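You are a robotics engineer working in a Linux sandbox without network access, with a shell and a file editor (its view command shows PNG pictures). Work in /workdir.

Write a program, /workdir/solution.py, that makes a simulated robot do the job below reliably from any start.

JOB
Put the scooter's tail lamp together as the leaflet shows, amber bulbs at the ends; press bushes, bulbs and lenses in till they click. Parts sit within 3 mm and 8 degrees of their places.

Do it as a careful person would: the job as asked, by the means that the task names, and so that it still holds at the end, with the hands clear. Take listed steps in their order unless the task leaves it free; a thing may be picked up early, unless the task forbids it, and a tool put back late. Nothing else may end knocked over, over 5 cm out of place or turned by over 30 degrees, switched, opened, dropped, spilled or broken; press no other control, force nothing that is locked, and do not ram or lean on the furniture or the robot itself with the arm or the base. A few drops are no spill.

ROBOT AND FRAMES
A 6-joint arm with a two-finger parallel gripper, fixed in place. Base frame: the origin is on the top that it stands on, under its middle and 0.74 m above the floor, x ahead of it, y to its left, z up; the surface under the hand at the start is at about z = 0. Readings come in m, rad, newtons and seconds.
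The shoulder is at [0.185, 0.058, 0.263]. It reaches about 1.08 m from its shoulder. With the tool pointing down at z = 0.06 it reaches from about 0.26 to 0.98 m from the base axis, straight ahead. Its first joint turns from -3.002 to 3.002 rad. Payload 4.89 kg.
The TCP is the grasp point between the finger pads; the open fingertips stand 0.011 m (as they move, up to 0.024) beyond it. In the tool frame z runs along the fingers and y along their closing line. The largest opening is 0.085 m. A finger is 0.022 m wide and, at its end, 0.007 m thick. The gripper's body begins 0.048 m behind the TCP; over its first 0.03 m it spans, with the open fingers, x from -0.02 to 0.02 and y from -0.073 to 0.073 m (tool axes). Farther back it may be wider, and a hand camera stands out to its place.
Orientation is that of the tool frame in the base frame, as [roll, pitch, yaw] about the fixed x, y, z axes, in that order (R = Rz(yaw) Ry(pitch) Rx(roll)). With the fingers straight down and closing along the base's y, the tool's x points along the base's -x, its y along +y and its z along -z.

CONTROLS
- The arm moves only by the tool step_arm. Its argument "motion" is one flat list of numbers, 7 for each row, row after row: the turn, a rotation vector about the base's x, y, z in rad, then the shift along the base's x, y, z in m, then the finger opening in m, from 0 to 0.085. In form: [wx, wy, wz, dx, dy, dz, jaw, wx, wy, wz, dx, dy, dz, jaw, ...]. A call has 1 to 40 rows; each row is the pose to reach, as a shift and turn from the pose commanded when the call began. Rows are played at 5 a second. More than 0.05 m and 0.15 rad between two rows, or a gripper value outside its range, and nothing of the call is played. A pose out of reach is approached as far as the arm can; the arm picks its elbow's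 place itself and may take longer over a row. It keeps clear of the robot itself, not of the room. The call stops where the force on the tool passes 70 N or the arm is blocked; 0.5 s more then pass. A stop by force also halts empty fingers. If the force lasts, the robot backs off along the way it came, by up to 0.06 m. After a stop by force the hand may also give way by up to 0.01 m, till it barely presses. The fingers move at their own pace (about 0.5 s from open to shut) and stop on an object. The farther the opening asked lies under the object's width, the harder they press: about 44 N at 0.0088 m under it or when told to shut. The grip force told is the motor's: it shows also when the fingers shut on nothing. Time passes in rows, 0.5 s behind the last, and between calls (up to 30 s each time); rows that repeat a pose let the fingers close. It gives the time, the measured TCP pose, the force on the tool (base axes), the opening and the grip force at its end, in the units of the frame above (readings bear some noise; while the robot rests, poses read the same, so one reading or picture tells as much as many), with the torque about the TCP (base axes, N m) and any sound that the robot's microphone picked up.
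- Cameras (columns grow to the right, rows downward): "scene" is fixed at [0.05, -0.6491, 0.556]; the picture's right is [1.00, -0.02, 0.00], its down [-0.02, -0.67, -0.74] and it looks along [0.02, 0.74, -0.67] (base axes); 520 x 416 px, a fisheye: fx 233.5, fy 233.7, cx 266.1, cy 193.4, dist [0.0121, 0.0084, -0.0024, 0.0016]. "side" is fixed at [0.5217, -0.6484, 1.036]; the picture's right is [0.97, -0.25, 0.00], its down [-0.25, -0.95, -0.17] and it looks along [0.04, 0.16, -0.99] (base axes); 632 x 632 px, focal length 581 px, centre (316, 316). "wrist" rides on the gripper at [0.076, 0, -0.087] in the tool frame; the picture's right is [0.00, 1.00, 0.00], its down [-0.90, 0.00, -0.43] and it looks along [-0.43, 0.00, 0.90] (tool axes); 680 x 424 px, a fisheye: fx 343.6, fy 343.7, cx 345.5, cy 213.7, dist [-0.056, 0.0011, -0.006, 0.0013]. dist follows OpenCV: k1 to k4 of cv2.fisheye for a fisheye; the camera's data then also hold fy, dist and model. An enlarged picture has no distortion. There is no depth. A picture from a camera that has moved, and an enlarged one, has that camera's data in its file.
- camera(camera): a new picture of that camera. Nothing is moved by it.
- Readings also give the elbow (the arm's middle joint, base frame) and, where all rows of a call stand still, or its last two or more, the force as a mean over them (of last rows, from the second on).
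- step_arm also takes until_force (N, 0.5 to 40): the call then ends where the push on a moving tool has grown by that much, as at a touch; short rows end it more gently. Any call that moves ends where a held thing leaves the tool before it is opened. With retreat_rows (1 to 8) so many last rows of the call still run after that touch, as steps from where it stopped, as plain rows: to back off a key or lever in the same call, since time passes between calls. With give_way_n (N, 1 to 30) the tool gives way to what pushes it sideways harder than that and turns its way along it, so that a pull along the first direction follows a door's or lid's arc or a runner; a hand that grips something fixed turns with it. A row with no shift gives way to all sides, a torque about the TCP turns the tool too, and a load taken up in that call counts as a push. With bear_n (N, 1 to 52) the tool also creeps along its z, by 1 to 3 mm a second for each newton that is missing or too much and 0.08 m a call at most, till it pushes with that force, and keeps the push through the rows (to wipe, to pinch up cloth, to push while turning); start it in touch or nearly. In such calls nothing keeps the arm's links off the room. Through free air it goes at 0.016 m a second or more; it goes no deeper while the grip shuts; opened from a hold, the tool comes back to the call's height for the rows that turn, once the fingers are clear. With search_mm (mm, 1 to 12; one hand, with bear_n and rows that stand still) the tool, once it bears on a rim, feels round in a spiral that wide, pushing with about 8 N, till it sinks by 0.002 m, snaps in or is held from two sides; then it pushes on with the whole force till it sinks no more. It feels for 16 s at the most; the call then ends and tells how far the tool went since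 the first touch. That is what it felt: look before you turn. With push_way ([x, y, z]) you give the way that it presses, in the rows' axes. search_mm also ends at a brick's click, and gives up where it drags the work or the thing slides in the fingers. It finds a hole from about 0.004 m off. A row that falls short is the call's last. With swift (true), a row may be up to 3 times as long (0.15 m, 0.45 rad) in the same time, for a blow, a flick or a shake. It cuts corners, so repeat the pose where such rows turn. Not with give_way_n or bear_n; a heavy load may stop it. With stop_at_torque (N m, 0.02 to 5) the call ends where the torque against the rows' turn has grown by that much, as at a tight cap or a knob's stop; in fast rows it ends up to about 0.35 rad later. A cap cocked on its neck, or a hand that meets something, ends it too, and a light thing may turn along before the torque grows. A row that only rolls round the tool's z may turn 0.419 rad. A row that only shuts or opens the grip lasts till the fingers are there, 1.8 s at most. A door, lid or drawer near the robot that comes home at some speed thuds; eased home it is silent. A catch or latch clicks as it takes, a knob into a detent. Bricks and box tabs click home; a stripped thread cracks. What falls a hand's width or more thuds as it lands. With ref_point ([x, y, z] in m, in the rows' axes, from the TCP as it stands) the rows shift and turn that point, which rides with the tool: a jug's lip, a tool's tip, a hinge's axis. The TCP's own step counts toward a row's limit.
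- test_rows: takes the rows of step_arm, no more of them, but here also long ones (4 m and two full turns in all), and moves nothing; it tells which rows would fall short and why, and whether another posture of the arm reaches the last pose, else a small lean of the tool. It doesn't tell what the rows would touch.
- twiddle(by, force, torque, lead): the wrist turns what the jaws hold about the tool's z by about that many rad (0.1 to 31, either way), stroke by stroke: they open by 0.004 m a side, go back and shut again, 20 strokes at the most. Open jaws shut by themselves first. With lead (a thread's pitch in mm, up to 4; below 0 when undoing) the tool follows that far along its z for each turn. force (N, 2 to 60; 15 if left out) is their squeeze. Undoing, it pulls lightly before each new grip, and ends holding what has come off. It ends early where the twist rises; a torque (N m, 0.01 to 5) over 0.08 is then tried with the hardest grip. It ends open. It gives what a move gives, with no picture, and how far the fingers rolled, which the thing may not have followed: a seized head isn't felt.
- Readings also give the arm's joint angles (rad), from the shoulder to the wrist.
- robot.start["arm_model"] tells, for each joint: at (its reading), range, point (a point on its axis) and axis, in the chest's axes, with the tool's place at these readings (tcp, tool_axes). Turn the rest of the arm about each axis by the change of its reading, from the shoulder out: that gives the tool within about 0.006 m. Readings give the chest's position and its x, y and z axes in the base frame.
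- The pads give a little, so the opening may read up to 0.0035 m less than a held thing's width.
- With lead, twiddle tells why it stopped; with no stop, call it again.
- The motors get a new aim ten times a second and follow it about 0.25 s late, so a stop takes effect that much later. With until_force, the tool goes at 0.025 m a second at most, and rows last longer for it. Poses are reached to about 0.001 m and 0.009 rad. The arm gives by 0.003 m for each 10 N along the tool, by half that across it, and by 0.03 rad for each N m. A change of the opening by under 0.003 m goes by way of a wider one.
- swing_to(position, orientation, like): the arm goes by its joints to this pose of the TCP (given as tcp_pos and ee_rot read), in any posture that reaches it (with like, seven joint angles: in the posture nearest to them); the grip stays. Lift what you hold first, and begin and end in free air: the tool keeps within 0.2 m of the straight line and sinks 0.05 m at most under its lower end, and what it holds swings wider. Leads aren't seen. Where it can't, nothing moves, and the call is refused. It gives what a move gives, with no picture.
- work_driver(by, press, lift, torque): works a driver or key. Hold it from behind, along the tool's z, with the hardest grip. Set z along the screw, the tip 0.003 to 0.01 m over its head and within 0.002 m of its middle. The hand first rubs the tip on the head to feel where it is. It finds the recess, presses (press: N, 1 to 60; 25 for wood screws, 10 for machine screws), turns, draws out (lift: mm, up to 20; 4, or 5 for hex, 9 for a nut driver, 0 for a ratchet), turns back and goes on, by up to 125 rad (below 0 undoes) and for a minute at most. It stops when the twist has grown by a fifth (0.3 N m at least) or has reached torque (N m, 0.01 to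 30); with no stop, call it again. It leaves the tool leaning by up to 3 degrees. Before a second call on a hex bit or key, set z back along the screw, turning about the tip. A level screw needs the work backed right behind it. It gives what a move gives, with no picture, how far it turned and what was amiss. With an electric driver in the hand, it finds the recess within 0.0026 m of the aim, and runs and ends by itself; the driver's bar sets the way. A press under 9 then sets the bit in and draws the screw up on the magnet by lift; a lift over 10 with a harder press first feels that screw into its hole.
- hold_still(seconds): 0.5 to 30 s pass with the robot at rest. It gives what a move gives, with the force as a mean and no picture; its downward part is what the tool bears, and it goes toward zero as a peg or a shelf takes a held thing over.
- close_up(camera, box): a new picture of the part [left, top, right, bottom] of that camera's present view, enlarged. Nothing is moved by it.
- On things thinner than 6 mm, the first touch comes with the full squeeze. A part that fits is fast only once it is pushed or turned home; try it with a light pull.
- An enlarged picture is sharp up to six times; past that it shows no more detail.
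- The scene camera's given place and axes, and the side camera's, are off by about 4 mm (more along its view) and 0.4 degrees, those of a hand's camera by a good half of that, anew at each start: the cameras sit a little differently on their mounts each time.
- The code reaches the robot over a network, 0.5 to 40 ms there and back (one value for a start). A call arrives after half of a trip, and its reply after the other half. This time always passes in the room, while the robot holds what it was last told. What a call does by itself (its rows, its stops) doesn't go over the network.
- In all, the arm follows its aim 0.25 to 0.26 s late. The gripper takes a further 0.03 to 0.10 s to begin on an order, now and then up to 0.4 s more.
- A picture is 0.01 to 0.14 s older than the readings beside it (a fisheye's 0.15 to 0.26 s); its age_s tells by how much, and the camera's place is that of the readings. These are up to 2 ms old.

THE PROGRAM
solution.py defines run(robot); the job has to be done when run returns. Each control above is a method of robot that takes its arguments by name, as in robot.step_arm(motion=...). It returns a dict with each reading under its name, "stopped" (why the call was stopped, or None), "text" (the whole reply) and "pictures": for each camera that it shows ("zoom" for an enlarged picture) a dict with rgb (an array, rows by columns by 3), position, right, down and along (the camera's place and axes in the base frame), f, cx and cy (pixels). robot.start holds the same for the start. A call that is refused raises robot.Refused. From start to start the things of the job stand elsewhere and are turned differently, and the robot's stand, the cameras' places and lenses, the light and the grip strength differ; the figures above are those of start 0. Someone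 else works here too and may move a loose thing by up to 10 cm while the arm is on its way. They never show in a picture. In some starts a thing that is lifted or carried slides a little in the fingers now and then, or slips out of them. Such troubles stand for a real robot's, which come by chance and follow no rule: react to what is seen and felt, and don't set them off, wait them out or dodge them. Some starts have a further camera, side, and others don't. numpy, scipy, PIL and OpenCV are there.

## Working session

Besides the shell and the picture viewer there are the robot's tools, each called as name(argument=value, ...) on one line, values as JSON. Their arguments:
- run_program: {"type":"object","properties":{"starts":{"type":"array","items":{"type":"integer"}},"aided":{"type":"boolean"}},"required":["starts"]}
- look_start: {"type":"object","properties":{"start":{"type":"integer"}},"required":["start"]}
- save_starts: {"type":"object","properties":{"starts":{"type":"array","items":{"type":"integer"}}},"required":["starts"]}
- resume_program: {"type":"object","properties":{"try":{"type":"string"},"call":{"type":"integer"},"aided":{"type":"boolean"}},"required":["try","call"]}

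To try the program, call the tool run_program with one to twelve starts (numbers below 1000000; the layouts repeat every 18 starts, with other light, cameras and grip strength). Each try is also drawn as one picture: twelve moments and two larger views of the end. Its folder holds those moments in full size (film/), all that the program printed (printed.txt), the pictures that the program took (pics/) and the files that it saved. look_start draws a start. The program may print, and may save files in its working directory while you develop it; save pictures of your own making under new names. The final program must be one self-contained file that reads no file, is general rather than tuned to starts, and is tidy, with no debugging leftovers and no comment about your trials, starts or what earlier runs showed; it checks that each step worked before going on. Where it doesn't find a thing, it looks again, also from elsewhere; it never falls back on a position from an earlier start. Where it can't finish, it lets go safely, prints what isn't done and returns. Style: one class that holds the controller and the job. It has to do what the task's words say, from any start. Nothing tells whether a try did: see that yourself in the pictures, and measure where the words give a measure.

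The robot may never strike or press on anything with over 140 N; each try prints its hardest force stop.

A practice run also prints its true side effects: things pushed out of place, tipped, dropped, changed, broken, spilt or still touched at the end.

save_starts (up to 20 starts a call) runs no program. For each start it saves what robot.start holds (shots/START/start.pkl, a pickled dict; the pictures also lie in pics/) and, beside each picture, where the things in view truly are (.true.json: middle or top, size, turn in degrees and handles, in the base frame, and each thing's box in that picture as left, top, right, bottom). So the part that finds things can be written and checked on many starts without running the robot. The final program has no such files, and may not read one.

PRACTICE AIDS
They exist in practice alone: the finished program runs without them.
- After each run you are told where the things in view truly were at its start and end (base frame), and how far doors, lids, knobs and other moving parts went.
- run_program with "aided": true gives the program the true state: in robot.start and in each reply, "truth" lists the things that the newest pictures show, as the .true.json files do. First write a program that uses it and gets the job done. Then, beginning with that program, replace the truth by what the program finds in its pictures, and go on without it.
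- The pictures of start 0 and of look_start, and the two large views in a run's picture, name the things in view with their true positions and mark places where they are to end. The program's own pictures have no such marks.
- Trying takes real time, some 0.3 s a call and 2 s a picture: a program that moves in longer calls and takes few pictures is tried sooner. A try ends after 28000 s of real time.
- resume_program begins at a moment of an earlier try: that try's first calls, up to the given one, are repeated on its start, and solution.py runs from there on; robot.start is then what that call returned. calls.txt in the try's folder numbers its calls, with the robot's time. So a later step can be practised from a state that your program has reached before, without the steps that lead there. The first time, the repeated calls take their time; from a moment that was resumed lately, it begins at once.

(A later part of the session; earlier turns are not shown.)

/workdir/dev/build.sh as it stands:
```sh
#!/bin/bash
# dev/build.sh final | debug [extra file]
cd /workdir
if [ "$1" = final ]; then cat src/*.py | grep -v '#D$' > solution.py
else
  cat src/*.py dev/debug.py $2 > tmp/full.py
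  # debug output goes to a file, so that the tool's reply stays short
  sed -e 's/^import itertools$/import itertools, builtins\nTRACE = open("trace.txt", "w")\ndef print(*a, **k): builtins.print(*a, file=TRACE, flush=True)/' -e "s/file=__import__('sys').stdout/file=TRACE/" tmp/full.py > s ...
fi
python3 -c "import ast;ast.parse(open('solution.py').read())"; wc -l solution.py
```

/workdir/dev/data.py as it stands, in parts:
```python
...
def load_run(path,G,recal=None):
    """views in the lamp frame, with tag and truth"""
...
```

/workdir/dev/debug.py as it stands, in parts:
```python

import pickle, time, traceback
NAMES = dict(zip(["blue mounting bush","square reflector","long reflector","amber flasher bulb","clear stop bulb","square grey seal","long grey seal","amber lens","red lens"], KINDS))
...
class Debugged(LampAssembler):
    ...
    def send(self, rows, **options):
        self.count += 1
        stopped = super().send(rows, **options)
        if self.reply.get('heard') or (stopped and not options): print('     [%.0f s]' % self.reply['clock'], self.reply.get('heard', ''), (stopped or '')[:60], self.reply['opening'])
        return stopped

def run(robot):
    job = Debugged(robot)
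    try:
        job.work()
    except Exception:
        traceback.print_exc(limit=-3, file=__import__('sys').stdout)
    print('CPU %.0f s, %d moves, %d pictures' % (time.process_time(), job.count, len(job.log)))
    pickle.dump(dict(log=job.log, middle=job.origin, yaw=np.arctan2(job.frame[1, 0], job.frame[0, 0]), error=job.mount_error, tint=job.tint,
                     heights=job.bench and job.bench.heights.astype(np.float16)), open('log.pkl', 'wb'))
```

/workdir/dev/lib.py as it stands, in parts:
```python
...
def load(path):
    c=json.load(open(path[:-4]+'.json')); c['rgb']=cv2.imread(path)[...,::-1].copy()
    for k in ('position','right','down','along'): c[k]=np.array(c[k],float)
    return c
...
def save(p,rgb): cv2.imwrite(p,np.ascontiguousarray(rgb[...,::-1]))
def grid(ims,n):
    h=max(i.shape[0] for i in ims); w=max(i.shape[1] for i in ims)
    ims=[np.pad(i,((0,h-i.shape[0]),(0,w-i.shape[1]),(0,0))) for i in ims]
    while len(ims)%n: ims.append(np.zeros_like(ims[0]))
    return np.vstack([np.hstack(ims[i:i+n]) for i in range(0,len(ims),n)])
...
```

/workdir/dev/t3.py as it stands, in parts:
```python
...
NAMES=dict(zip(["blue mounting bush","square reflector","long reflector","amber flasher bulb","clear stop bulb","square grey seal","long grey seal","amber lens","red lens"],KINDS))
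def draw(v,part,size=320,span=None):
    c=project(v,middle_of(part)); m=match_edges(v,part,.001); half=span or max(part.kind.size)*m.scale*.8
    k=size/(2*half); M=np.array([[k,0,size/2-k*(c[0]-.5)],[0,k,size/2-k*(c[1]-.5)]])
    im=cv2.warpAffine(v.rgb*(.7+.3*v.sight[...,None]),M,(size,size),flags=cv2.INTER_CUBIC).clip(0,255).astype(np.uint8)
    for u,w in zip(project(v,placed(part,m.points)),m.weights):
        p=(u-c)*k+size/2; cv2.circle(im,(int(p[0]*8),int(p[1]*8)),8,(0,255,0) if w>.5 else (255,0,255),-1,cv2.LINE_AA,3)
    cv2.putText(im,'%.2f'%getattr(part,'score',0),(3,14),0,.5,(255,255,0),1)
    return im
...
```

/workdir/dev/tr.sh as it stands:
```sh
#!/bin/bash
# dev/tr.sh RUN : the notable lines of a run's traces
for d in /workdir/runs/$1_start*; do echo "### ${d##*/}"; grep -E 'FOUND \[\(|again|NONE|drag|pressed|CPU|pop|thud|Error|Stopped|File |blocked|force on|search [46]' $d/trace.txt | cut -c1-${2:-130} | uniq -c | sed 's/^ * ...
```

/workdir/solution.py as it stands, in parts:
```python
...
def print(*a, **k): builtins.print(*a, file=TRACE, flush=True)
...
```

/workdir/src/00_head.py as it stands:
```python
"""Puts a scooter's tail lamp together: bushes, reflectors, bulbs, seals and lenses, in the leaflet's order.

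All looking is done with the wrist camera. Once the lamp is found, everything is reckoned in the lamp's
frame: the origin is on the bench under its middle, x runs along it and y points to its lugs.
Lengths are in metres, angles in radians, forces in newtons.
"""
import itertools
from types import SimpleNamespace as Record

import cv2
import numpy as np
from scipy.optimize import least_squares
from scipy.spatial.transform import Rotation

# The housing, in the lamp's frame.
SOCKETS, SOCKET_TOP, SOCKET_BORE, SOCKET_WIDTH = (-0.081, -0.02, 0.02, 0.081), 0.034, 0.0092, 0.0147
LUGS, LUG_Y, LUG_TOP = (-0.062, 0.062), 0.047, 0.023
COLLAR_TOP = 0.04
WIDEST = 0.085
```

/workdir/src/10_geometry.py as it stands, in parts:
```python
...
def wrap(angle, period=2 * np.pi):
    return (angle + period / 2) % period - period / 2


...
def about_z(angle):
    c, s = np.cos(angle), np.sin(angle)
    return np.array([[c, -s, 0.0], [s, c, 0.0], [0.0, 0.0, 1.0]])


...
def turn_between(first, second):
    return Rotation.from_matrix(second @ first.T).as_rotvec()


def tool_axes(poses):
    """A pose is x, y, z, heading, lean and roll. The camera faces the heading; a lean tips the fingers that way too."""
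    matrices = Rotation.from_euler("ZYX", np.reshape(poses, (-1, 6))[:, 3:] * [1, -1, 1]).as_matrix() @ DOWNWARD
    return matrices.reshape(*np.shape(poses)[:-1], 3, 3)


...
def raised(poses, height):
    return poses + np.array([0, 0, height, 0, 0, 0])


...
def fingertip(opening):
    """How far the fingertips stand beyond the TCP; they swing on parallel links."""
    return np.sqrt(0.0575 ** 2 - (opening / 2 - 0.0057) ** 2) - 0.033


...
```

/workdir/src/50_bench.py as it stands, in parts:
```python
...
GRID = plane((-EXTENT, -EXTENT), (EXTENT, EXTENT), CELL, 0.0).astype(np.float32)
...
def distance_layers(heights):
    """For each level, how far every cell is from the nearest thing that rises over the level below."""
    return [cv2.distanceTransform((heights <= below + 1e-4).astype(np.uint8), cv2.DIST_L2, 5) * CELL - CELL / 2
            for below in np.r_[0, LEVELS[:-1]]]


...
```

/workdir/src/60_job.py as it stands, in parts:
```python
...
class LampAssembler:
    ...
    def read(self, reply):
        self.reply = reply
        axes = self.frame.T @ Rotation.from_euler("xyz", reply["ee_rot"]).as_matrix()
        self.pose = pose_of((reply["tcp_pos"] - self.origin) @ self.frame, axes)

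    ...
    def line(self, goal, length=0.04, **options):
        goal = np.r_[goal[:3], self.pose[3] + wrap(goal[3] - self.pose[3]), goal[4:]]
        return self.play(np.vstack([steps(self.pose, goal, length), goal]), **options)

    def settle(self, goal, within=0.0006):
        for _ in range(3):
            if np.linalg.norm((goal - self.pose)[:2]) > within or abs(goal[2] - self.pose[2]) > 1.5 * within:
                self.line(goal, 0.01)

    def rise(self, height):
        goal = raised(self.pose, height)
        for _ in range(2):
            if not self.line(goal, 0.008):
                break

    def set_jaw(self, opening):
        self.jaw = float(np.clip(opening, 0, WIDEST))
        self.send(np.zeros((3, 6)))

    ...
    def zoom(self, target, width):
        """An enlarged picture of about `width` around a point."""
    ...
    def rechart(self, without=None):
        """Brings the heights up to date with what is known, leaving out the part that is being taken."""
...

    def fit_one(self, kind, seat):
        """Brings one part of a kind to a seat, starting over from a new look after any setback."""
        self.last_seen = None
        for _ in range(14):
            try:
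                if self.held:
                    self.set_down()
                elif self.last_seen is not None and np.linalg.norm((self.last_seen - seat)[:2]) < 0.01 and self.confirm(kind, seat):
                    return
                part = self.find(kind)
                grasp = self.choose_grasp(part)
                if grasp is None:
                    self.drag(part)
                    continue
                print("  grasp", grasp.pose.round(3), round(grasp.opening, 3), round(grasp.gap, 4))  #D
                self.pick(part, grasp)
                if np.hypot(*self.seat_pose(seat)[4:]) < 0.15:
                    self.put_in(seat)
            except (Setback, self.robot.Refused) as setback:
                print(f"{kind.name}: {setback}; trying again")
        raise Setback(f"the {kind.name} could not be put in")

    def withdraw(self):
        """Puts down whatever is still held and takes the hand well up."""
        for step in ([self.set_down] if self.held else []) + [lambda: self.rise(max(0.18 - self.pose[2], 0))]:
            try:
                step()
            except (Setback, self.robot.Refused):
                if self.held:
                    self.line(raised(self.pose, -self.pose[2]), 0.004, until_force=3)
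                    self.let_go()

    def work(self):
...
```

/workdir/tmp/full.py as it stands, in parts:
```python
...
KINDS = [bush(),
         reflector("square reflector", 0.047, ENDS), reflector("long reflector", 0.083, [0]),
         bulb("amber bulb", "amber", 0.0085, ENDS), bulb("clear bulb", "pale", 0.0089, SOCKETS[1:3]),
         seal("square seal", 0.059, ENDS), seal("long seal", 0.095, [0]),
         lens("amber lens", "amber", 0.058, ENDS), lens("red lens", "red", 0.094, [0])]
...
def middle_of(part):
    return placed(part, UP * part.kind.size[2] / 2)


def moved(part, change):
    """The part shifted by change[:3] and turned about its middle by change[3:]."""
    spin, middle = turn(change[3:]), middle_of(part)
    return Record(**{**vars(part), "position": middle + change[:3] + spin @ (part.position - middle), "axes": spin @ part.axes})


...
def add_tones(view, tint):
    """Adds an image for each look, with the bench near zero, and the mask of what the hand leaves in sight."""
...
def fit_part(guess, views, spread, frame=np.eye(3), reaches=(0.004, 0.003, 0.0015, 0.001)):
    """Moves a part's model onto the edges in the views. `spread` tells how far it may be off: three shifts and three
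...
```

```bash
cd /workdir; sed -i "s/| cut -c1-\${2:-130}/| grep -v 'snap stopped' | cut -c1-\${2:-130}/" dev/tr.sh; cat runs/016_start17/trace.txt | cut -c1-200; cat runs/016_start17/calls.txt | tr '\n' ';' | cut -c1-700; echo; grep -n -B3 -A3 'farther' runs/016_start12/trace.txt | cut -c1-160; tail -22 runs/016_start6/trace.txt | cut -c1-150; python3 - <<'E'
import pickle,numpy as np
np.set_printoptions(precision=3,suppress=True)
for s,a in ((17,0),(12,-5),(10,-3)):
    L=pickle.load(open(f'runs/016_start{s}/log.pkl','rb'))
    print(s, L['middle'], L['yaw'])
    for l in L['log'][a:]: print('  ',l['tag'],l['tcp'],l['rot'])
E
```

```text
Stopped: row 1 steps farther than a row can; nothing moved. Not in place: blue bush, blue bush, square reflector, square reflector, long reflector, amber bulb, amber bulb, clear bulb, clear bulb, squa
CPU 1 s, 13 moves, 10 pictures
1 1.0 s step_arm;2 3.1 s step_arm;3 3.1 s camera;4 5.1 s step_arm;5 5.1 s camera;6 7.9 s step_arm;7 7.9 s camera;8 11.3 s step_arm;9 11.3 s camera;10 15.0 s step_arm;11 15.0 s camera;12 19.4 s step_arm;13 19.4 s camera;14 21.4 s step_arm;15 21.4 s camera;16 23.4 s step_arm;17 23.4 s camera;18 25.4 s step_arm;19 25.4 s camera;20 26.5 s step_arm;21 27.4 s step_arm;

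94-  search 2 from [-0.2 -0.1  9.1] to [-0.1  3.8  1.6] 6 [-1.2, -0.3, 0.6] 0.0593 stopped in row 8: it sank and 
95-   confirm [79] [80.7 -0.4 37.1] z [0. 0. 1.] [0.35] moved [-0.3 -0.4  1.6] err [ 0.1 -4.  -1.9] tilt 6
96-   confirm [80] [81.8  0.  35.2] z [0.01 0.01 1.  ] [0.36] moved [ 0.8  0.  -0.3] err [ 1.2 -3.6 -3.8] tilt 6
97:square seal: row 1 steps farther than a row can; nothing moved; trying again
98-square seal: a move ended early (None); trying again
99-square seal: a move ended early (None); trying again
100-square seal: a move ended early (None); trying again
   confirm [361] [ 2.2  0.5 38. ] z [ 0. -0.  1.] [0.86] moved [2.2 0.5 2.5] err [-1.3  0.8 -2.1] tilt 4
   confirm [362] [-0.2 -0.9 35.1] z [ 0.   -0.01  1.  ] [0.44] moved [-0.2 -0.9 -0.4] err [-3.7 -0.6 -5. ] tilt 4
     [1616 s]  stopped in row 17: the force on the tool passed its limit at 0.0777
long seal: it was not found; trying again
   confirm [395] [ 2.8 -0.7 38.2] z [0. 0. 1.] [0.9] moved [ 2.8 -0.7  2.7] err [-0.7 -0.4 -2. ] tilt 4
   confirm [396] [ 0.8  0.1 34.8] z [-0.01  0.01  1.  ] [0.51] moved [ 0.8  0.1 -0.7] err [-2.7  0.4 -5.4] tilt 4
     [1659 s]  stopped in row 12: the arm was blocked (hand on something ou 0.0855
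     [1675 s]  stopped in row 3: the force on the tool passed its limit at  0.0855
     [1677 s]  stopped in row 9: the force on the tool passed its limit at  0.0855
     [1679 s]  stopped in row 3: the force on the tool passed its limit at  0.0856
     [1720 s]  stopped in row 10: the force on the tool passed its limit at 0.0782
     [1722 s]  stopped in row 7: the force on the tool passed its limit at  0.0818
     [1724 s]  stopped in row 6: the force on the tool passed its limit at  0.0853
long seal: it was not found; trying again
     [1725 s]  stopped in row 3: the force on the tool passed its limit at  0.0853
long seal: a move ended early (stopped in row 3: the force on the tool passed its limit at 70 N (the readings are from after the stop); the commanded 
     [1726 s]  stopped in row 3: the force on the tool passed its limit at  0.0853
long seal: a move ended early (stopped in row 3: the force on the tool passed its limit at 70 N (the readings are from after the stop); the commanded 
     [1728 s]  stopped in row 3: the force on the tool passed its limit at  0.0853
long seal: a move ended early (stopped in row 3: the force on the tool passed its limit at 70 N (the readings are from after the stop); the commanded 
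Stopped: the long seal could not be put in. Not in place: long seal, amber lens, amber lens, red lens
CPU 359 s, 639 moves, 424 pictures
17 [0. 0. 0.] 0.0
   wrist [0.2066, -0.3877, 0.348] [-3.142, 0.0, -3.142]
   wrist [0.3515, -0.3029, 0.3587] [-3.136, -0.049, 2.342]
   wrist [0.4491, -0.1622, 0.3614] [3.138, -0.05, 2.744]
   wrist [0.2089, -0.3911, 0.3605] [-3.14, -0.052, 1.939]
   wrist [0.4804, -0.0007, 0.3594] [3.136, -0.052, 3.141]
   wrist [0.0827, -0.3874, 0.3591] [-3.141, -0.054, 1.668]
   wrist [0.4492, 0.1642, 0.3594] [-3.136, -0.045, -2.738]
   wrist [0.3519, 0.3022, 0.3605] [3.136, -0.047, -2.346]
   wrist [0.2117, 0.3908, 0.3588] [-3.136, -0.051, -1.935]
   wrist [0.0491, 0.4228, 0.3612] [-3.14, -0.051, -1.546]
12 [ 0.579 -0.299 -0.   ] -0.7863210907060814
   zoom [0.6446, -0.2872, 0.1471] [3.14, -0.445, -1.571]
   zoom [0.5271, -0.1422, 0.1482] [3.14, -0.447, -1.314]
   zoom [0.3938, 0.0038, 0.1486] [3.141, -0.442, -1.047]
   zoom [0.5084, 0.14, 0.154] [-3.14, -0.25, -0.785]
   zoom [0.2911, 0.1375, 0.1477] [3.14, -0.445, -0.784]
10 [ 0.684 -0.333  0.   ] -0.7904869834609066
   zoom [0.2024, -0.2764, 0.1519] [3.142, -0.442, -2.105]
   zoom [0.3659, 0.0995, 0.1454] [3.142, -0.447, -0.791]
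   zoom [0.3142, 0.1444, 0.1498] [3.14, -0.45, -0.557]
```

View /workdir/runs/016_start6/film.png

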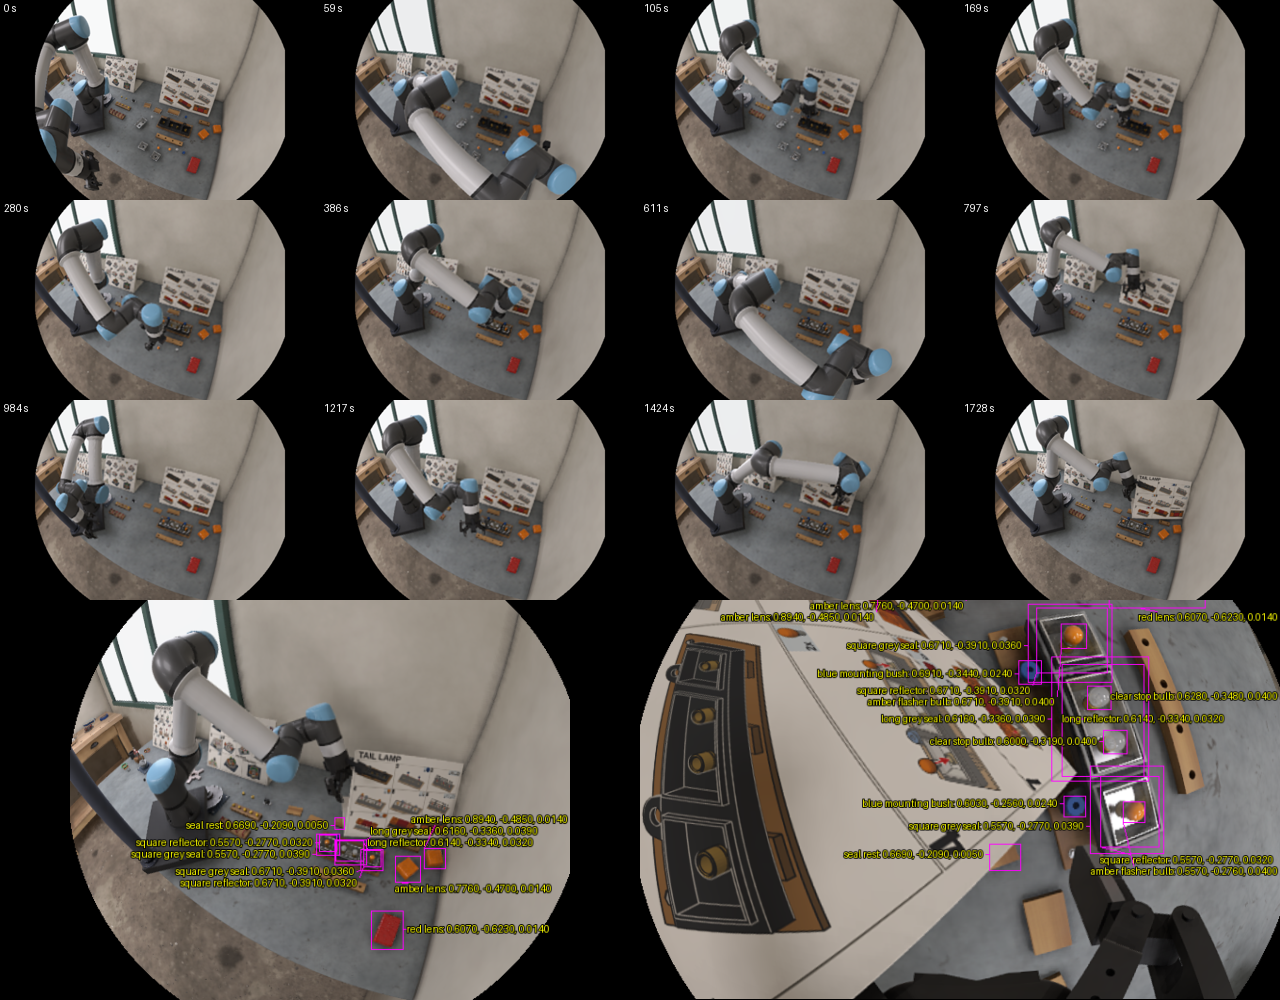

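```bash
cd /workdir; cat dev/data.py; cat dev/t3.py; sed -n 1,76p dev/lib.py | grep -n 'def ' 
```

```text
import sys,glob,pickle,json; sys.path.insert(0,'dev')
from lib import save,grid
import numpy as np,cv2
def source(*names):
    g={}
    exec(compile(''.join(open(f'src/{n}').read() for n in names),'src','exec'),g); return g
def load_run(path,G,recal=None):
    """views in the lamp frame, with tag and truth"""
    L=pickle.load(open(path+'/log.pkl','rb'))
    F=sorted((f for f in glob.glob(path+'/pics/*.png') if '/000_' not in f),key=lambda f:int(f.split('/')[-1].split('_')[0]))
    middle,yaw,err=recal or (L['middle'],L['yaw'],L['error']); R=G['about_z'](yaw); V=[]
    for f,e in zip(F,L['log']):
        p=e['picture']; u,_,vt=np.linalg.svd(np.array([p['right'],p['down'],p['along']]))
        v=G['Record'](rgb=cv2.imread(f)[...,::-1].astype(np.float32),position=(p['position']-middle)@R,axes=u@vt@R,f=np.array([p['f'],p.get('fy',p['f'])]),centre=np.array([p['cx'],p['cy']]),dist=p.get('dist'))
        v=G['remounted'](v,err); v.tag=e['tag']; v.file=f
        v.tcp=(np.array(e['tcp'])-middle)@R; v.tool=R.T@G['Rotation'].from_euler('xyz',e['rot']).as_matrix(); v.opening=e['jaw']
        v.truth=[dict(t,p=(np.array(t['centre'])-middle)@R,a=np.radians(t.get('yaw',0))-yaw) for t in e['truth'] or []]
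        V.append(v)
    return V,L
import sys,time; sys.path.insert(0,'dev')
from data import *
G=source('00_head.py','10_geometry.py','15_kinds.py','20_camera.py','30_lamp.py','40_parts.py'); globals().update(G)
np.set_printoptions(precision=2,suppress=True,linewidth=200)
NAMES=dict(zip(["blue mounting bush","square reflector","long reflector","amber flasher bulb","clear stop bulb","square grey seal","long grey seal","amber lens","red lens"],KINDS))
def draw(v,part,size=320,span=None):
    c=project(v,middle_of(part)); m=match_edges(v,part,.001); half=span or max(part.kind.size)*m.scale*.8
    k=size/(2*half); M=np.array([[k,0,size/2-k*(c[0]-.5)],[0,k,size/2-k*(c[1]-.5)]])
    im=cv2.warpAffine(v.rgb*(.7+.3*v.sight[...,None]),M,(size,size),flags=cv2.INTER_CUBIC).clip(0,255).astype(np.uint8)
    for u,w in zip(project(v,placed(part,m.points)),m.weights):
        p=(u-c)*k+size/2; cv2.circle(im,(int(p[0]*8),int(p[1]*8)),8,(0,255,0) if w>.5 else (255,0,255),-1,cv2.LINE_AA,3)
    cv2.putText(im,'%.2f'%getattr(part,'score',0),(3,14),0,.5,(255,255,0),1)
    return im
def prepared(r):
    V,L=load_run(r,G); tint=bench_tint([v for v in V if v.tag=='scan'][-1],np.zeros(3))
    for v in V: add_tones(v,tint)
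    return V,L
if __name__=='__main__':
  E={}; I={}
  for r in sorted(glob.glob('runs/01[3-5]_*')):
    V,L=prepared(r); ee=[]
    for v in V:
        if not v.tag.startswith('near'): continue
        k=NAMES[v.tag[5:]]; ts=[t for t in v.truth if t['name']==v.tag[5:] and t['tilt']<5]
        if not ts: continue
        t=min(ts,key=lambda t:np.linalg.norm(project(v,t['p'])-340))
        if np.linalg.norm(project(v,t['p'])-340)>150: continue
        z={'seal':.009}.get(k.family,0.007 if t['p'][2]>.02 else 0)-L['middle'][2]
        g=Record(kind=k,position=np.r_[t['p'][:2]+np.random.randn(2)*.0015,z],axes=about_z(t['a']+np.random.randn()*.04))
        p=fit_part(g,[v],[.01,.01,1e-5,1e-4,1e-4,.2 if not is_round(k) else 1e-4])
        q=fit_part(p,[v],[.01,.01,.01,1e-4,1e-4,.2 if not is_round(k) else 1e-4],reaches=(.001,.001))
        m=match_edges(v,p,.001); gp=edge_gaps(m,p)
        d=p.position-t['p']; h=unit(v.axes[2]*[1,1,0]) if v.axes[2,2]>-.97 else np.zeros(3)
        E.setdefault(k.name,[]).append([d[0]*1e3,d[1]*1e3,d@h*1e3,0 if is_round(k) else np.degrees(wrap(np.arctan2(p.axes[1,0],p.axes[0,0])-t['a'])),p.score,np.median(gp),(q.position[2]-z)*1e3])
        I.setdefault(k.family,[]).append((v.axes[2,2],draw(v,p))); ee.append(d[:2]*1e3)
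    print(r,np.mean(ee,0),np.std(ee,0))
  for k in E: print('%-18s'%k,np.mean(E[k],0),np.std(E[k],0),np.min(E[k],0)[4].round(2))
  A=[]
  for k in I: s=[i for _,i in sorted(I[k],key=lambda a:-a[0])]; A+=s[:3]+s[-1:]
  save('tmp/a.png',grid(A[:18],6))
3:def load(path):
7:def axes(c):
9:def proj(c,P):
16:def ray(c,uv):
26:def onplane(c,uv,z):
28:def ortho(c,centre,yaw,w,h,res,z):
33:def truth(s):
40:def save(p,rgb): cv2.imwrite(p,np.ascontiguousarray(rgb[...,::-1]))
41:def grid(ims,n):
46:def corrected(c,x):
51:def samp(img,uv):
54:def find_edges(c,img,P,T,N,pol,rng):
69:def circle(c,r,n=32):
71:def rect(c,hx,hy,n=12):
76:def Rz(a): return Rot.from_euler('z',a).as_matrix()
```

```bash
cd /workdir; cat > dev/t7.py <<'E'
import sys; sys.path.insert(0,'dev')
from t3 import *
KN={k.name:k for k in KINDS}
def got(r,ns=None):
    V,L=load_run('runs/'+r,G)
    for i,v in enumerate(V): v.n=i; v.held=L['log'][i]['held']
    return V,L
def held_views(r,fam):
    V,L=got(r)
    return [add_tones(v,L['tint']) for v in V if v.held and KN[v.held[0]].family in fam]
def expected(v):
    k=KN[v.held[0]]; return Record(kind=k,position=v.tcp+v.tool@v.held[1],axes=v.tool@v.held[2])
def true_of(v,part):
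    ts=[t for t in v.truth if NAMES.get(t['name']) is part.kind]
    return min(ts,key=lambda t:np.linalg.norm(t['p']-middle_of(part)))
if __name__=='__main__':
  I=[]
  for r in ('016_start12','016_start10','015_start19','016_start6','015_start18','016_start5'):
    for v in held_views(r,('seal',)):
        e=expected(v); t=true_of(v,e); T=v.tool
        fits=[]
        for roll in (0,.08,-.08):
            g=moved(e,np.r_[T@[0,0,-abs(roll)*.03],T@[roll,0,0]])
            fits.append(fit_part(g,[v],(0.003,0.0005,0.003,0.08,0.1,0.01),T))
        f=max(fits,key=lambda f:f.score)
        print(r,v.n,'true',(t['p']-middle_of(e))@T*1e3,t['tilt'],t['foot_top_z'],'fit',(middle_of(f)-middle_of(e))@T*1e3,np.degrees(turn_between(e.axes,f.axes)@T),np.array([f.score for f in fits]))
        if t['tilt']>=4 or len(I)<1: I.append(draw(v,f,400))
  save('tmp/a.png',grid(I[:6],3))
E
python3 dev/t7.py
```

```text
016_start12 73 true [ 0.4  -0.36  1.25] 1 [0.067, 0.071] fit [-1.11 -0.16 -2.18] [ 0.07 -3.34  0.03] [0.7  0.69 0.69]
016_start12 78 true [ 0.15  0.44 -2.06] 5 [0.069, 0.076] fit [ 0.26 -0.01 -2.8 ] [ 0.59 -6.24  0.42] [0.54 0.62 0.59]
016_start10 76 true [0.04 0.15 0.19] 1 [0.069, 0.073] fit [-0.89 -0.04 -0.37] [-0.36  4.41  0.08] [0.58 0.55 0.54]
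016_start10 81 true [ 0.42 -0.19 -1.21] 4 [0.069, 0.076] fit [-1.31 -0.06 -3.26] [ 3.89  0.62 -0.05] [0.19 0.2  0.19]
015_start19 85 true [-0.02  0.4  -2.04] 4 [0.07, 0.077] fit [ 0.17  0.07 -3.71] [ 0.2  -6.26  0.43] [0.55 0.6  0.59]
015_start19 90 true [-0.01 -0.2  -1.43] 4 [0.071, 0.078] fit [-1.05 -0.04 -3.5 ] [ 5.11 -0.66  0.02] [0.14 0.18 0.14]
015_start19 95 true [-0.47  0.43 -0.46] 0 [0.069, 0.072] fit [-0.23 -0.   -0.69] [-0.06  0.73 -0.  ] [0.29 0.29 0.27]
016_start6 67 true [-0.78 -0.16 -1.32] 2 [0.071, 0.077] fit [-0.6  -0.05 -3.15] [-1.36  3.31  0.01] [0.48 0.51 0.51]
016_start6 72 true [-0.68  0.16 -0.55] 1 [0.067, 0.072] fit [-1.38 -0.01 -2.15] [-0.75  1.79 -0.03] [0.57 0.61 0.62]
016_start6 77 true [-0.29 -0.24 -0.34] 1 [0.071, 0.076] fit [-0.98 -0.03  0.19] [ 0.08  0.09 -0.01] [0.12 0.11 0.06]
015_start18 74 true [ 0.68  0.05 -0.24] 0 [0.07, 0.073] fit [-0.73 -0.1  -0.34] [0.17 6.52 0.05] [0.55 0.55 0.55]
015_start18 79 true [-0.34  0.23 -0.17] 2 [0.068, 0.073] fit [-0.71 -0.04 -0.4 ] [ 1.08  6.21 -0.04] [0.59 0.59 0.59]
015_start18 84 true [ 0.29 -0.09  0.09] 2 [0.07, 0.075] fit [ 0.34  0.09 -1.31] [-5.06  4.61  0.14] [0.18 0.19 0.21]
016_start5 92 true [-1.29  0.13 -0.84] 3 [0.07, 0.076] fit [-0.82 -0.01 -0.85] [-0.26  1.4  -0.04] [0.64 0.63 0.61]
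016_start5 97 true [-0.97  0.13 -0.64] 4 [0.069, 0.076] fit [ 0.25  0.02 -2.24] [ 3.6   0.51 -0.01] [0.13 0.19 0.1 ]
016_start5 102 true [-0.17 -0.37 -0.78] 1 [0.069, 0.074] fit [ 1.49 -0.01 -2.96] [ 4.46  0.33 -0.01] [0.09 0.18 0.17]
```

View /workdir/tmp/a.png

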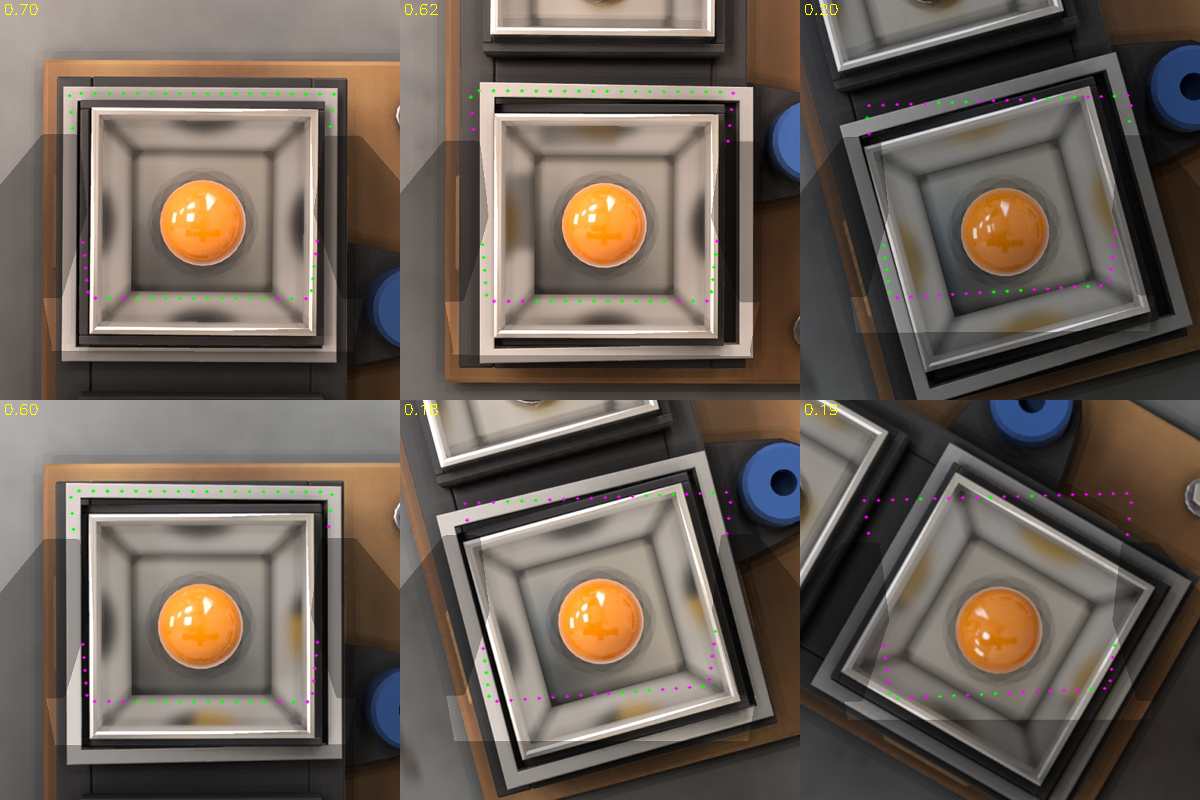

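```bash
cd /workdir; python3 - <<'E'
p='dev/data.py'; s=open(p).read()
s=s.replace("    middle,yaw,err=","    if 'tint' in L: F=[path+'/pics/000_wrist.png']+F\n    middle,yaw,err=")
open(p,'w').write(s)
E
python3 dev/t7.py
```

```text
016_start12 73 true [ 0.4  -0.36  1.25] 1 [0.067, 0.071] fit [ 1.27 -0.13  0.53] [ 0.48 -0.55  0.02] [0.74 0.72 0.73]
016_start12 78 true [ 0.15  0.44 -2.06] 5 [0.069, 0.076] fit [ 1.41  0.   -2.  ] [ 4.45 -0.98  0.11] [0.79 0.81 0.77]
016_start10 76 true [0.04 0.15 0.19] 1 [0.069, 0.073] fit [ 1.76 -0.06 -1.11] [-1.45 -1.23 -0.11] [0.72 0.72 0.75]
016_start10 81 true [ 0.42 -0.19 -1.21] 4 [0.069, 0.076] fit [ 1.78 -0.22 -1.62] [ 4.45 -1.35  0.03] [0.82 0.83 0.82]
015_start19 85 true [-0.02  0.4  -2.04] 4 [0.07, 0.077] fit [ 1.39 -0.02 -1.85] [ 3.94 -1.35  0.09] [0.73 0.74 0.7 ]
015_start19 90 true [-0.01 -0.2  -1.43] 4 [0.071, 0.078] fit [ 1.68 -0.06 -1.84] [ 4.7  -1.05  0.12] [0.78 0.8  0.77]
015_start19 95 true [-0.47  0.43 -0.46] 0 [0.069, 0.072] fit [0.89 0.11 0.74] [-0.25 -1.01  0.23] [0.83 0.81 0.76]
016_start6 67 true [-0.78 -0.16 -1.32] 2 [0.071, 0.077] fit [ 0.93  0.2  -1.  ] [ 1.92 -1.01 -0.11] [0.69 0.69 0.7 ]
016_start6 72 true [-0.68  0.16 -0.55] 1 [0.067, 0.072] fit [ 1.    0.05 -0.38] [-0.55 -1.63  0.21] [0.87 0.88 0.84]
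016_start6 77 true [-0.29 -0.24 -0.34] 1 [0.071, 0.076] fit [0.91 0.16 0.54] [0.85 1.37 0.1 ] [0.95 0.93 0.9 ]
015_start18 74 true [ 0.68  0.05 -0.24] 0 [0.07, 0.073] fit [ 1.79  0.07 -1.03] [ 0.26 -1.02  0.2 ] [0.77 0.77 0.76]
015_start18 79 true [-0.34  0.23 -0.17] 2 [0.068, 0.073] fit [ 1.4  -0.12 -1.35] [ 0.44 -1.05 -0.14] [0.75 0.75 0.76]
015_start18 84 true [ 0.29 -0.09  0.09] 2 [0.07, 0.075] fit [ 0.88 -0.18 -0.38] [ 1.57 -0.21 -0.03] [0.9  0.89 0.83]
016_start5 92 true [-1.29  0.13 -0.84] 3 [0.07, 0.076] fit [ 1.28 -0.08 -1.45] [ 2.83 -1.07  0.03] [0.74 0.74 0.72]
016_start5 97 true [-0.97  0.13 -0.64] 4 [0.069, 0.076] fit [-0.05 -0.12 -0.19] [-3.33 -1.64  0.02] [0.8  0.77 0.79]
016_start5 102 true [-0.17 -0.37 -0.78] 1 [0.069, 0.074] fit [ 1.87 -0.35 -0.  ] [2.6  0.28 0.02] [0.83 0.82 0.78]
```

View /workdir/tmp/a.png

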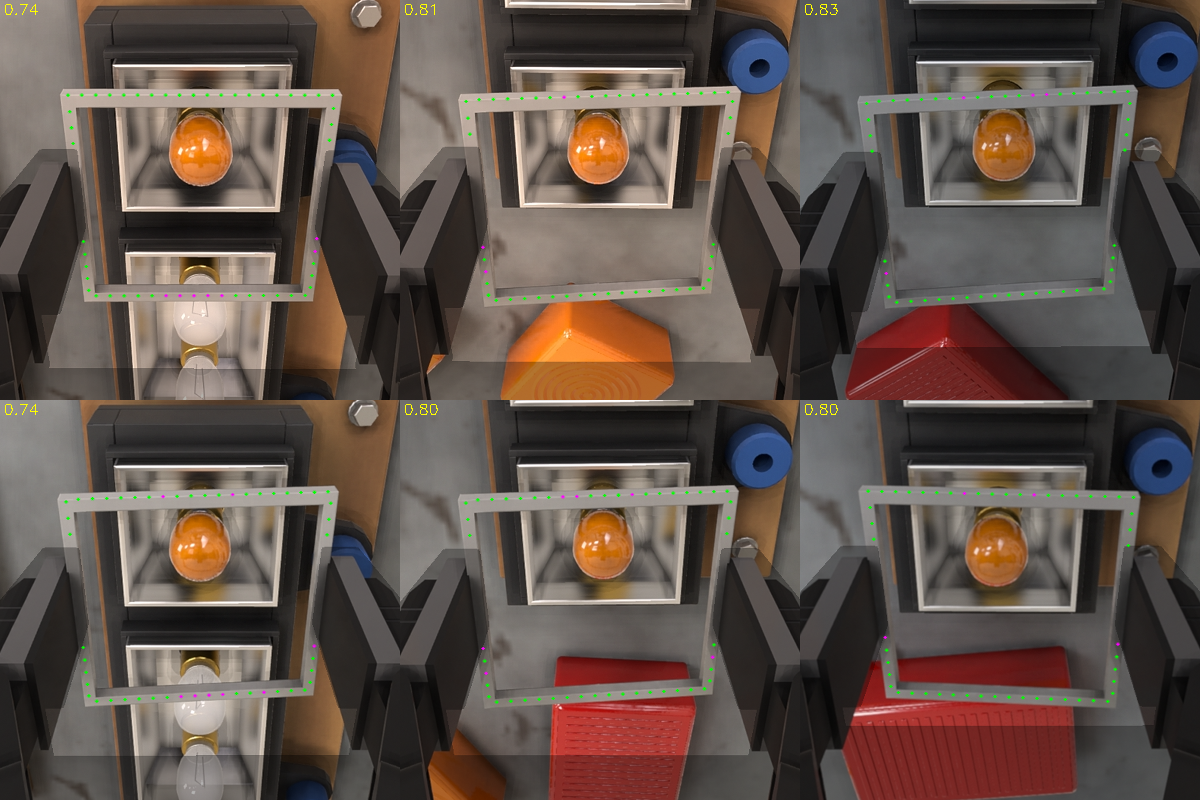

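```bash
cd /workdir; python3 - <<'E'
p='dev/debug.py'; s=open(p).read()
s=s.replace('''def run(robot):
    job = Debugged(robot)
    try:
        job.work()
''','''    def fit_one(self, kind, seat):
        self.checkpoint()
        super().fit_one(kind, seat)
    def checkpoint(self):
        state = {k: v for k, v in vars(self).items() if k not in ('robot', 'reply', 'layers', 'bench', 'count')}
        pickle.dump((state, KINDS), gzip.open('state_%d.pkl.gz' % self.robot.calls, 'wb', compresslevel=1))
        print('   (call %d)' % self.robot.calls)

class Counting:
    def __init__(self, robot, calls=0): self.inner, self.calls, self.start, self.Refused = robot, calls, robot.start, robot.Refused
    def __getattr__(self, name):
        def call(**k):
            self.calls += 1
            return getattr(self.inner, name)(**k)
        return call

def restored(robot, run, call):
    state, kinds = pickle.load(gzip.open('/workdir/runs/%s/state_%d.pkl.gz' % (run, call)))
    job = Debugged.__new__(Debugged); vars(job).update(state); job.robot = Counting(robot, call)
    for part in job.loose + job.seated: part.kind = KINDS[[k.name for k in kinds].index(part.kind.name)]
    job.read(robot.start); job.bench = job.layers = None; job.rechart()
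    return job

def make(robot): return Debugged(Counting(robot))
def go(job): job.work()

def run(robot):
    job = make(robot)
    try:
        go(job)
''').replace('import pickle, time, traceback','import pickle, time, traceback, gzip')
open(p,'w').write(s)
E
cat > dev/old.py <<'E'

def from_log(robot, run, start):
    L = pickle.load(open('/workdir/runs/%s/log.pkl' % run, 'rb'))
    job = Debugged(Record(start=pickle.load(open('/workdir/shots/%d/start.pkl' % start, 'rb'))))
    job.robot = Counting(robot)
    job.origin, job.frame, job.mount_error, job.tint = L['middle'], about_z(L['yaw']), L['error'], L['tint']
    job.read(robot.start); job.layers = distance_layers(L['heights'].astype(np.float32)); job.signs = np.zeros((5, *GRID.shape[:2]), np.uint16)
    job.rechart = lambda without=None: None
    job.bench = Record(heights=L['heights'])
    return job
E
grep -A4 '== square seal 0.081' runs/016_start12/trace.txt | cut -c1-150; python3 - <<'E'
import glob
F=sorted((f for f in glob.glob('/workdir/runs/016_start12/pics/*.png') if '/000_' not in f),key=lambda f:int(f.split('/')[-1].split('_')[0]))
print(F[76],F[77],F[78],F[-1])
E
cat > dev/x1.py <<'E'
exec(open('/workdir/dev/old.py').read())
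def make(robot): return from_log(robot, '016_start12', 12)
def go(job):
    kind = KINDS[5]
    job.jaw = 0.072
    def truth_part(view, near):
        t = min([t for t in view.truth if t['name'] == 'square grey seal'], key=lambda t: np.linalg.norm(t['p'] - near))
        return t
    top = job.pose.copy()
    view = job.zoom(np.r_[top[:2], 0.01], 0.1)
    t = truth_part(view, top[:3]); print(t, top)
    base = np.r_[t['p'][:2], 0.0105 + fingertip(0.059) - 0.0045, top[3:]]
    side = tool_axes(base)[:, 1]
    for name, off, jaws in [('plain', 0, [0.055]), ('plain', 0.0008, [0.055]), ('plain', -0.0008, [0.055]),
                            ('step', 0, [0.062, 0.055]), ('step', 0.0008, [0.062, 0.055]), ('step', -0.0008, [0.062, 0.055]),
                            ('soft', 0, [0.0605, 0.057]), ('soft', 0.0008, [0.0605, 0.057]), ('soft', -0.0008, [0.0605, 0.057])]:
        goal = np.r_[t['p'][:2] + off * side[:2], base[2:]]
        job.line(goal, 0.005); job.settle(goal, 0.0004)
        d = (t['p'] - job.pose[:3]) @ tool_axes(job.pose)
        for jaw in jaws: job.set_jaw(jaw)
        a = truth_part(job.zoom(t['p'], 0.1), t['p']); r = job.reply
        job.rise(0.012)
        job.send(np.zeros((20, 6)))
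        b = truth_part(job.zoom(t['p'], 0.1), t['p'])
        print(name, (d * 1e3).round(1), r['opening'], r['grip_force'], 'closed', a['tilt'], a['foot_top_z'], 'lifted', b['tilt'], b['foot_top_z'], job.reply['opening'])
        job.line(goal, 0.003, until_force=3); job.set_jaw(0.072)
        t = truth_part(job.zoom(t['p'], 0.1), t['p'])
E
dev/build.sh debug dev/x1.py
```

```text
== square seal 0.081 398.4
   examined [75, 76] [-253.5   86.1   10.4] z [0. 0. 1.] [0.96 0.9 ]  err [ 0.4  0.1 -0.6] tilt 0
  grasp [-0.254  0.086  0.025  0.03   0.     0.   ] 0.072 0.0059
   pregrasp [77] [-253.6   86.2   10.4] z [0. 0. 1.] [0.97] moved [-0.  0.  0.] err [ 0.4  0.1 -0.6] tilt 0
  grip [-0.3 -0.5 -0.1] 0.0593 11.0 held [-0.2  0.4 14.8]
/workdir/runs/016_start12/pics/332_zoom.png /workdir/runs/016_start12/pics/342_zoom.png /workdir/runs/016_start12/pics/349_zoom.png /workdir/runs/016_start12/pics/409_zoom.png
1416 solution.py
```

```bash
cd /workdir; grep -E 'camera|close_up' runs/016_start12/calls.txt | sed -n '76,79p;$p'; tail -3 runs/016_start12/calls.txt
```

```text
291 402.6 s close_up
293 404.2 s close_up
302 416.0 s close_up
309 435.9 s close_up
365 535.7 s close_up
377 546.1 s step_arm
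378 546.9 s step_arm
379 548.6 s step_arm
```

resume_program(try="016_start12", call=293, aided=true)

```text
start 12: the program ran to its end; ended at 528 s after 107 calls; force stops 0; side effects: none; picture: runs/017_start12/film.png
truly, at the start (base frame, m): square reflector middle [0.357, -0.252, 0.012], turned -164.0 degrees; square grey seal middle [0.46, -0.058, 0.011], turned -43.0 degrees; long reflector middle [0.251, -0.217, 0.012], turned 118.0 degrees; long grey seal middle [0.654, -0.189, 0.011], turned -49.0 degrees; square reflector middle [0.424, -0.462, 0.012], turned -179.0 degrees; square grey seal middle [0.542, -0.113, 0.011], turned -68.0 degrees; amber lens middle [0.733, -0.458, 0.014], turned 101.0 degrees; amber flasher bulb middle [0.49, -0.351, 0.023], turned -45.0 degrees; red lens middle [0.889, -0.416, 0.014], turned 33.0 degrees; clear stop bulb middle [0.506, -0.444, 0.017], turned 13.0 degrees; clear stop bulb middle [0.385, -0.349, 0.017], turned 163.0 degrees; amber lens middle [0.648, -0.515, 0.014], turned -84.0 degrees; amber flasher bulb middle [0.525, -0.387, 0.023], turned -45.0 degrees; blue mounting bush middle [0.475, -0.277, 0.009], turned -179.0 degrees; blue mounting bush middle [0.71, -0.295, 0.009], turned -15.0 degrees; bulb holder block middle [0.508, -0.369, 0.009], turned -45.0 degrees
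truly, at the end (base frame, m): square reflector middle [0.635, -0.356, 0.032], turned -135.0 degrees; square grey seal middle [0.46, -0.053, 0.011], turned -43.0 degrees; long reflector middle [0.578, -0.298, 0.032], turned 135.0 degrees; long grey seal middle [0.654, -0.189, 0.011], turned -49.0 degrees; square reflector middle [0.521, -0.241, 0.032], turned 135.0 degrees; square grey seal middle [0.521, -0.242, 0.036], turned -45.0 degrees; amber lens middle [0.733, -0.458, 0.014], turned 101.0 degrees; amber flasher bulb middle [0.521, -0.241, 0.04], turned -32.0 degrees; red lens middle [0.889, -0.416, 0.014], turned 33.0 degrees; clear stop bulb middle [0.564, -0.284, 0.04], turned 28.0 degrees; clear stop bulb middle [0.593, -0.313, 0.04], turned 178.0 degrees; amber lens middle [0.648, -0.515, 0.014], turned -84.0 degrees; amber flasher bulb middle [0.636, -0.356, 0.04], turned -15.0 degrees; blue mounting bush middle [0.568, -0.221, 0.024], turned -179.0 degrees; blue mounting bush middle [0.655, -0.309, 0.024], turned -15.0 degrees; seal rest middle [0.46, -0.058, 0.005], turned -43.0 degrees
```

```bash
cd /workdir; cat $(ls -d runs/* | tail -1)/trace.txt | cut -c1-220
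```

```text
{'name': 'square grey seal', 'centre': [0.46, -0.058, 0.011], 'size': [0.059, 0.059, 0.003], 'yaw': -43.0, 'tilt': 0, 'foot_top_z': [0.009, 0.012], 'p': array([-0.2539481 ,  0.08602405,  0.01100978])} [-0.25408913  0.085
plain [ 0.2  0.9 13.9] 0.059 11.7 closed 8 [0.008, 0.019] lifted 8 [0.019, 0.03] 0.059
plain [ 0.2 -0.6 14. ] 0.0588 9.8 closed 7 [0.008, 0.019] lifted 7 [0.02, 0.031] 0.0588
plain [-0.1  0.7 14.5] 0.0593 11.7 closed 3 [0.009, 0.014] lifted 3 [0.019, 0.025] 0.0593
step [ 0.1  0.2 13.9] 0.0592 12.0 closed 1 [0.009, 0.013] lifted 1 [0.021, 0.025] 0.0592
step [ 0.  -0.4 14. ] 0.0593 11.0 closed 5 [0.009, 0.017] lifted 5 [0.021, 0.029] 0.0593
step [ 0.3  1.2 14.4] 0.0592 12.8 closed 2 [0.009, 0.014] lifted 2 [0.02, 0.025] 0.0592
soft [ 0.3  0.6 14.2] 0.0591 6.7 closed 0 [0.009, 0.012] lifted 0 [0.02, 0.023] 0.0591
soft [ 0.7 -1.5 14.4] 0.0592 7.0 closed 3 [0.009, 0.015] lifted 3 [0.021, 0.028] 0.0592
soft [ 0.5  0.5 14.4] 0.0593 7.1 closed 1 [0.009, 0.012] lifted 1 [0.021, 0.024] 0.0593
CPU 2 s, 79 moves, 29 pictures
```

```bash
cd /workdir; cat > dev/x1.py <<'E'
exec(open('/workdir/dev/old.py').read())
def make(robot): return from_log(robot, '016_start12', 12)
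def go(job):
    kind = KINDS[5]
    job.jaw = 0.072
    def look(near):
        view = job.zoom(near, 0.1)
        return min([t for t in view.truth if t['name'] == 'square grey seal'], key=lambda t: np.linalg.norm(t['p'] - near))
    top = job.pose.copy()
    t = look(np.r_[top[:2], 0.01])
    base = np.r_[t['p'][:2], 0.0105 + fingertip(0.059) - 0.0045, top[3:]]
    side = tool_axes(base)[:, 1]
    for jaws in ([0.0592, 0.0625, 0.055], [0.057, 0.063, 0.055]):
      for off in (0.001, -0.001, 0.0015, -0.0015):
        goal = np.r_[t['p'][:2] + off * side[:2], base[2:]]
        job.line(goal, 0.005); job.settle(goal, 0.0004)
        d = (t['p'] - job.pose[:3]) @ tool_axes(job.pose)
        for jaw in jaws: job.set_jaw(jaw)
        a = look(t['p']); r = job.reply
        print(jaws, (d * 1e3).round(1), r['opening'], r['grip_force'], 'closed', a['tilt'], a['foot_top_z'])
        job.set_jaw(0.072); t = a
    job.set_jaw(0.055); job.rise(0.02)
    spot = np.r_[-0.22, -0.01, job.pose[2:]]
    job.line(spot); job.line(raised(spot, -0.04), 0.002, until_force=3); print('down', job.pose[2] - fingertip(0.059)); job.set_jaw(0.068); job.rise(0.015)
    t = look(np.r_[spot[:2], 0]); print(t)
    for gap, jaws in ((0.0004, [0.0592, 0.0625, 0.057]), (0.0004, [0.0592, 0.0625, 0.055]), (-0.0005, [0.0592, 0.0625, 0.057]), (-0.0005, [0.0592, 0.0625, 0.055]), (-0.0005, [0.05]), (0.001, [0.0592, 0.0625, 0.057])):
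        yaw = np.radians(t['yaw']) - np.arctan2(job.frame[1, 0], job.frame[0, 0])
        goal = np.r_[t['p'][:2], gap + fingertip(0.059), spot[3] + wrap(yaw - spot[3], np.pi / 2), 0, 0]
        job.line(raised(goal, 0.01)); job.line(goal, 0.003); job.settle(goal, 0.0004)
        for jaw in jaws: job.set_jaw(jaw)
        r = job.reply; z = job.pose[2] - fingertip(0.059)
        job.rise(0.012); job.line(job.pose + [0.05, 0, 0, 0, 0, 0]); job.line(job.pose - [0.05, 0, 0, 0, 0, 0]); job.send(np.zeros((20, 6)))
        b = look(t['p'])
        print('flat', gap, jaws, 'tip z %.1f' % (z * 1e3), r['opening'], r['grip_force'], r['wrist_force'], 'lifted', b['tilt'], b['foot_top_z'], 'tip %.1f' % ((job.pose[2] - fingertip(0.059)) * 1e3), job.reply['opening'])
        job.line(raised(goal, 0.001), 0.003, until_force=3); job.set_jaw(0.068); job.rise(0.01)
        t = look(b['p'] * [1, 1, 0])
E
dev/build.sh debug dev/x1.py
```

```text
1425 solution.py
```

resume_program(try="016_start12", call=293, aided=true)

```text
start 12: the program ran to its end; ended at 600 s after 170 calls; force stops 0; side effects: none; picture: runs/018_start12/film.png
truly, at the start (base frame, m): square reflector middle [0.357, -0.252, 0.012], turned -164.0 degrees; square grey seal middle [0.46, -0.058, 0.011], turned -43.0 degrees; long reflector middle [0.251, -0.217, 0.012], turned 118.0 degrees; long grey seal middle [0.654, -0.189, 0.011], turned -49.0 degrees; square reflector middle [0.424, -0.462, 0.012], turned -179.0 degrees; square grey seal middle [0.542, -0.113, 0.011], turned -68.0 degrees; amber lens middle [0.733, -0.458, 0.014], turned 101.0 degrees; amber flasher bulb middle [0.49, -0.351, 0.023], turned -45.0 degrees; red lens middle [0.889, -0.416, 0.014], turned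 33.0 degrees; clear stop bulb middle [0.506, -0.444, 0.017], turned 13.0 degrees; clear stop bulb middle [0.385, -0.349, 0.017], turned 163.0 degrees; amber lens middle [0.648, -0.515, 0.014], turned -84.0 degrees; amber flasher bulb middle [0.525, -0.387, 0.023], turned -45.0 degrees; blue mounting bush middle [0.475, -0.277, 0.009], turned -179.0 degrees; blue mounting bush middle [0.71, -0.295, 0.009], turned -15.0 degrees; bulb holder block middle [0.508, -0.369, 0.009], turned -45.0 degrees
truly, at the end (base frame, m): square reflector middle [0.635, -0.356, 0.032], turned -135.0 degrees; square grey seal middle [0.418, -0.148, 0.002], turned -43.0 degrees; long reflector middle [0.578, -0.298, 0.032], turned 135.0 degrees; long grey seal middle [0.654, -0.189, 0.011], turned -49.0 degrees; square reflector middle [0.521, -0.241, 0.032], turned 135.0 degrees; square grey seal middle [0.521, -0.242, 0.036], turned -45.0 degrees; amber lens middle [0.733, -0.458, 0.014], turned 101.0 degrees; amber flasher bulb middle [0.521, -0.241, 0.04], turned -32.0 degrees; red lens middle [0.889, -0.416, 0.014], turned 33.0 degrees; clear stop bulb middle [0.564, -0.284, 0.04], turned 28.0 degrees; clear stop bulb middle [0.593, -0.313, 0.04], turned 178.0 degrees; amber lens middle [0.648, -0.515, 0.014], turned -84.0 degrees; amber flasher bulb middle [0.636, -0.356, 0.04], turned -15.0 degrees; blue mounting bush middle [0.568, -0.221, 0.024], turned -179.0 degrees; blue mounting bush middle [0.655, -0.309, 0.024], turned -15.0 degrees; seal rest middle [0.46, -0.058, 0.005], turned -43.0 degrees
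```

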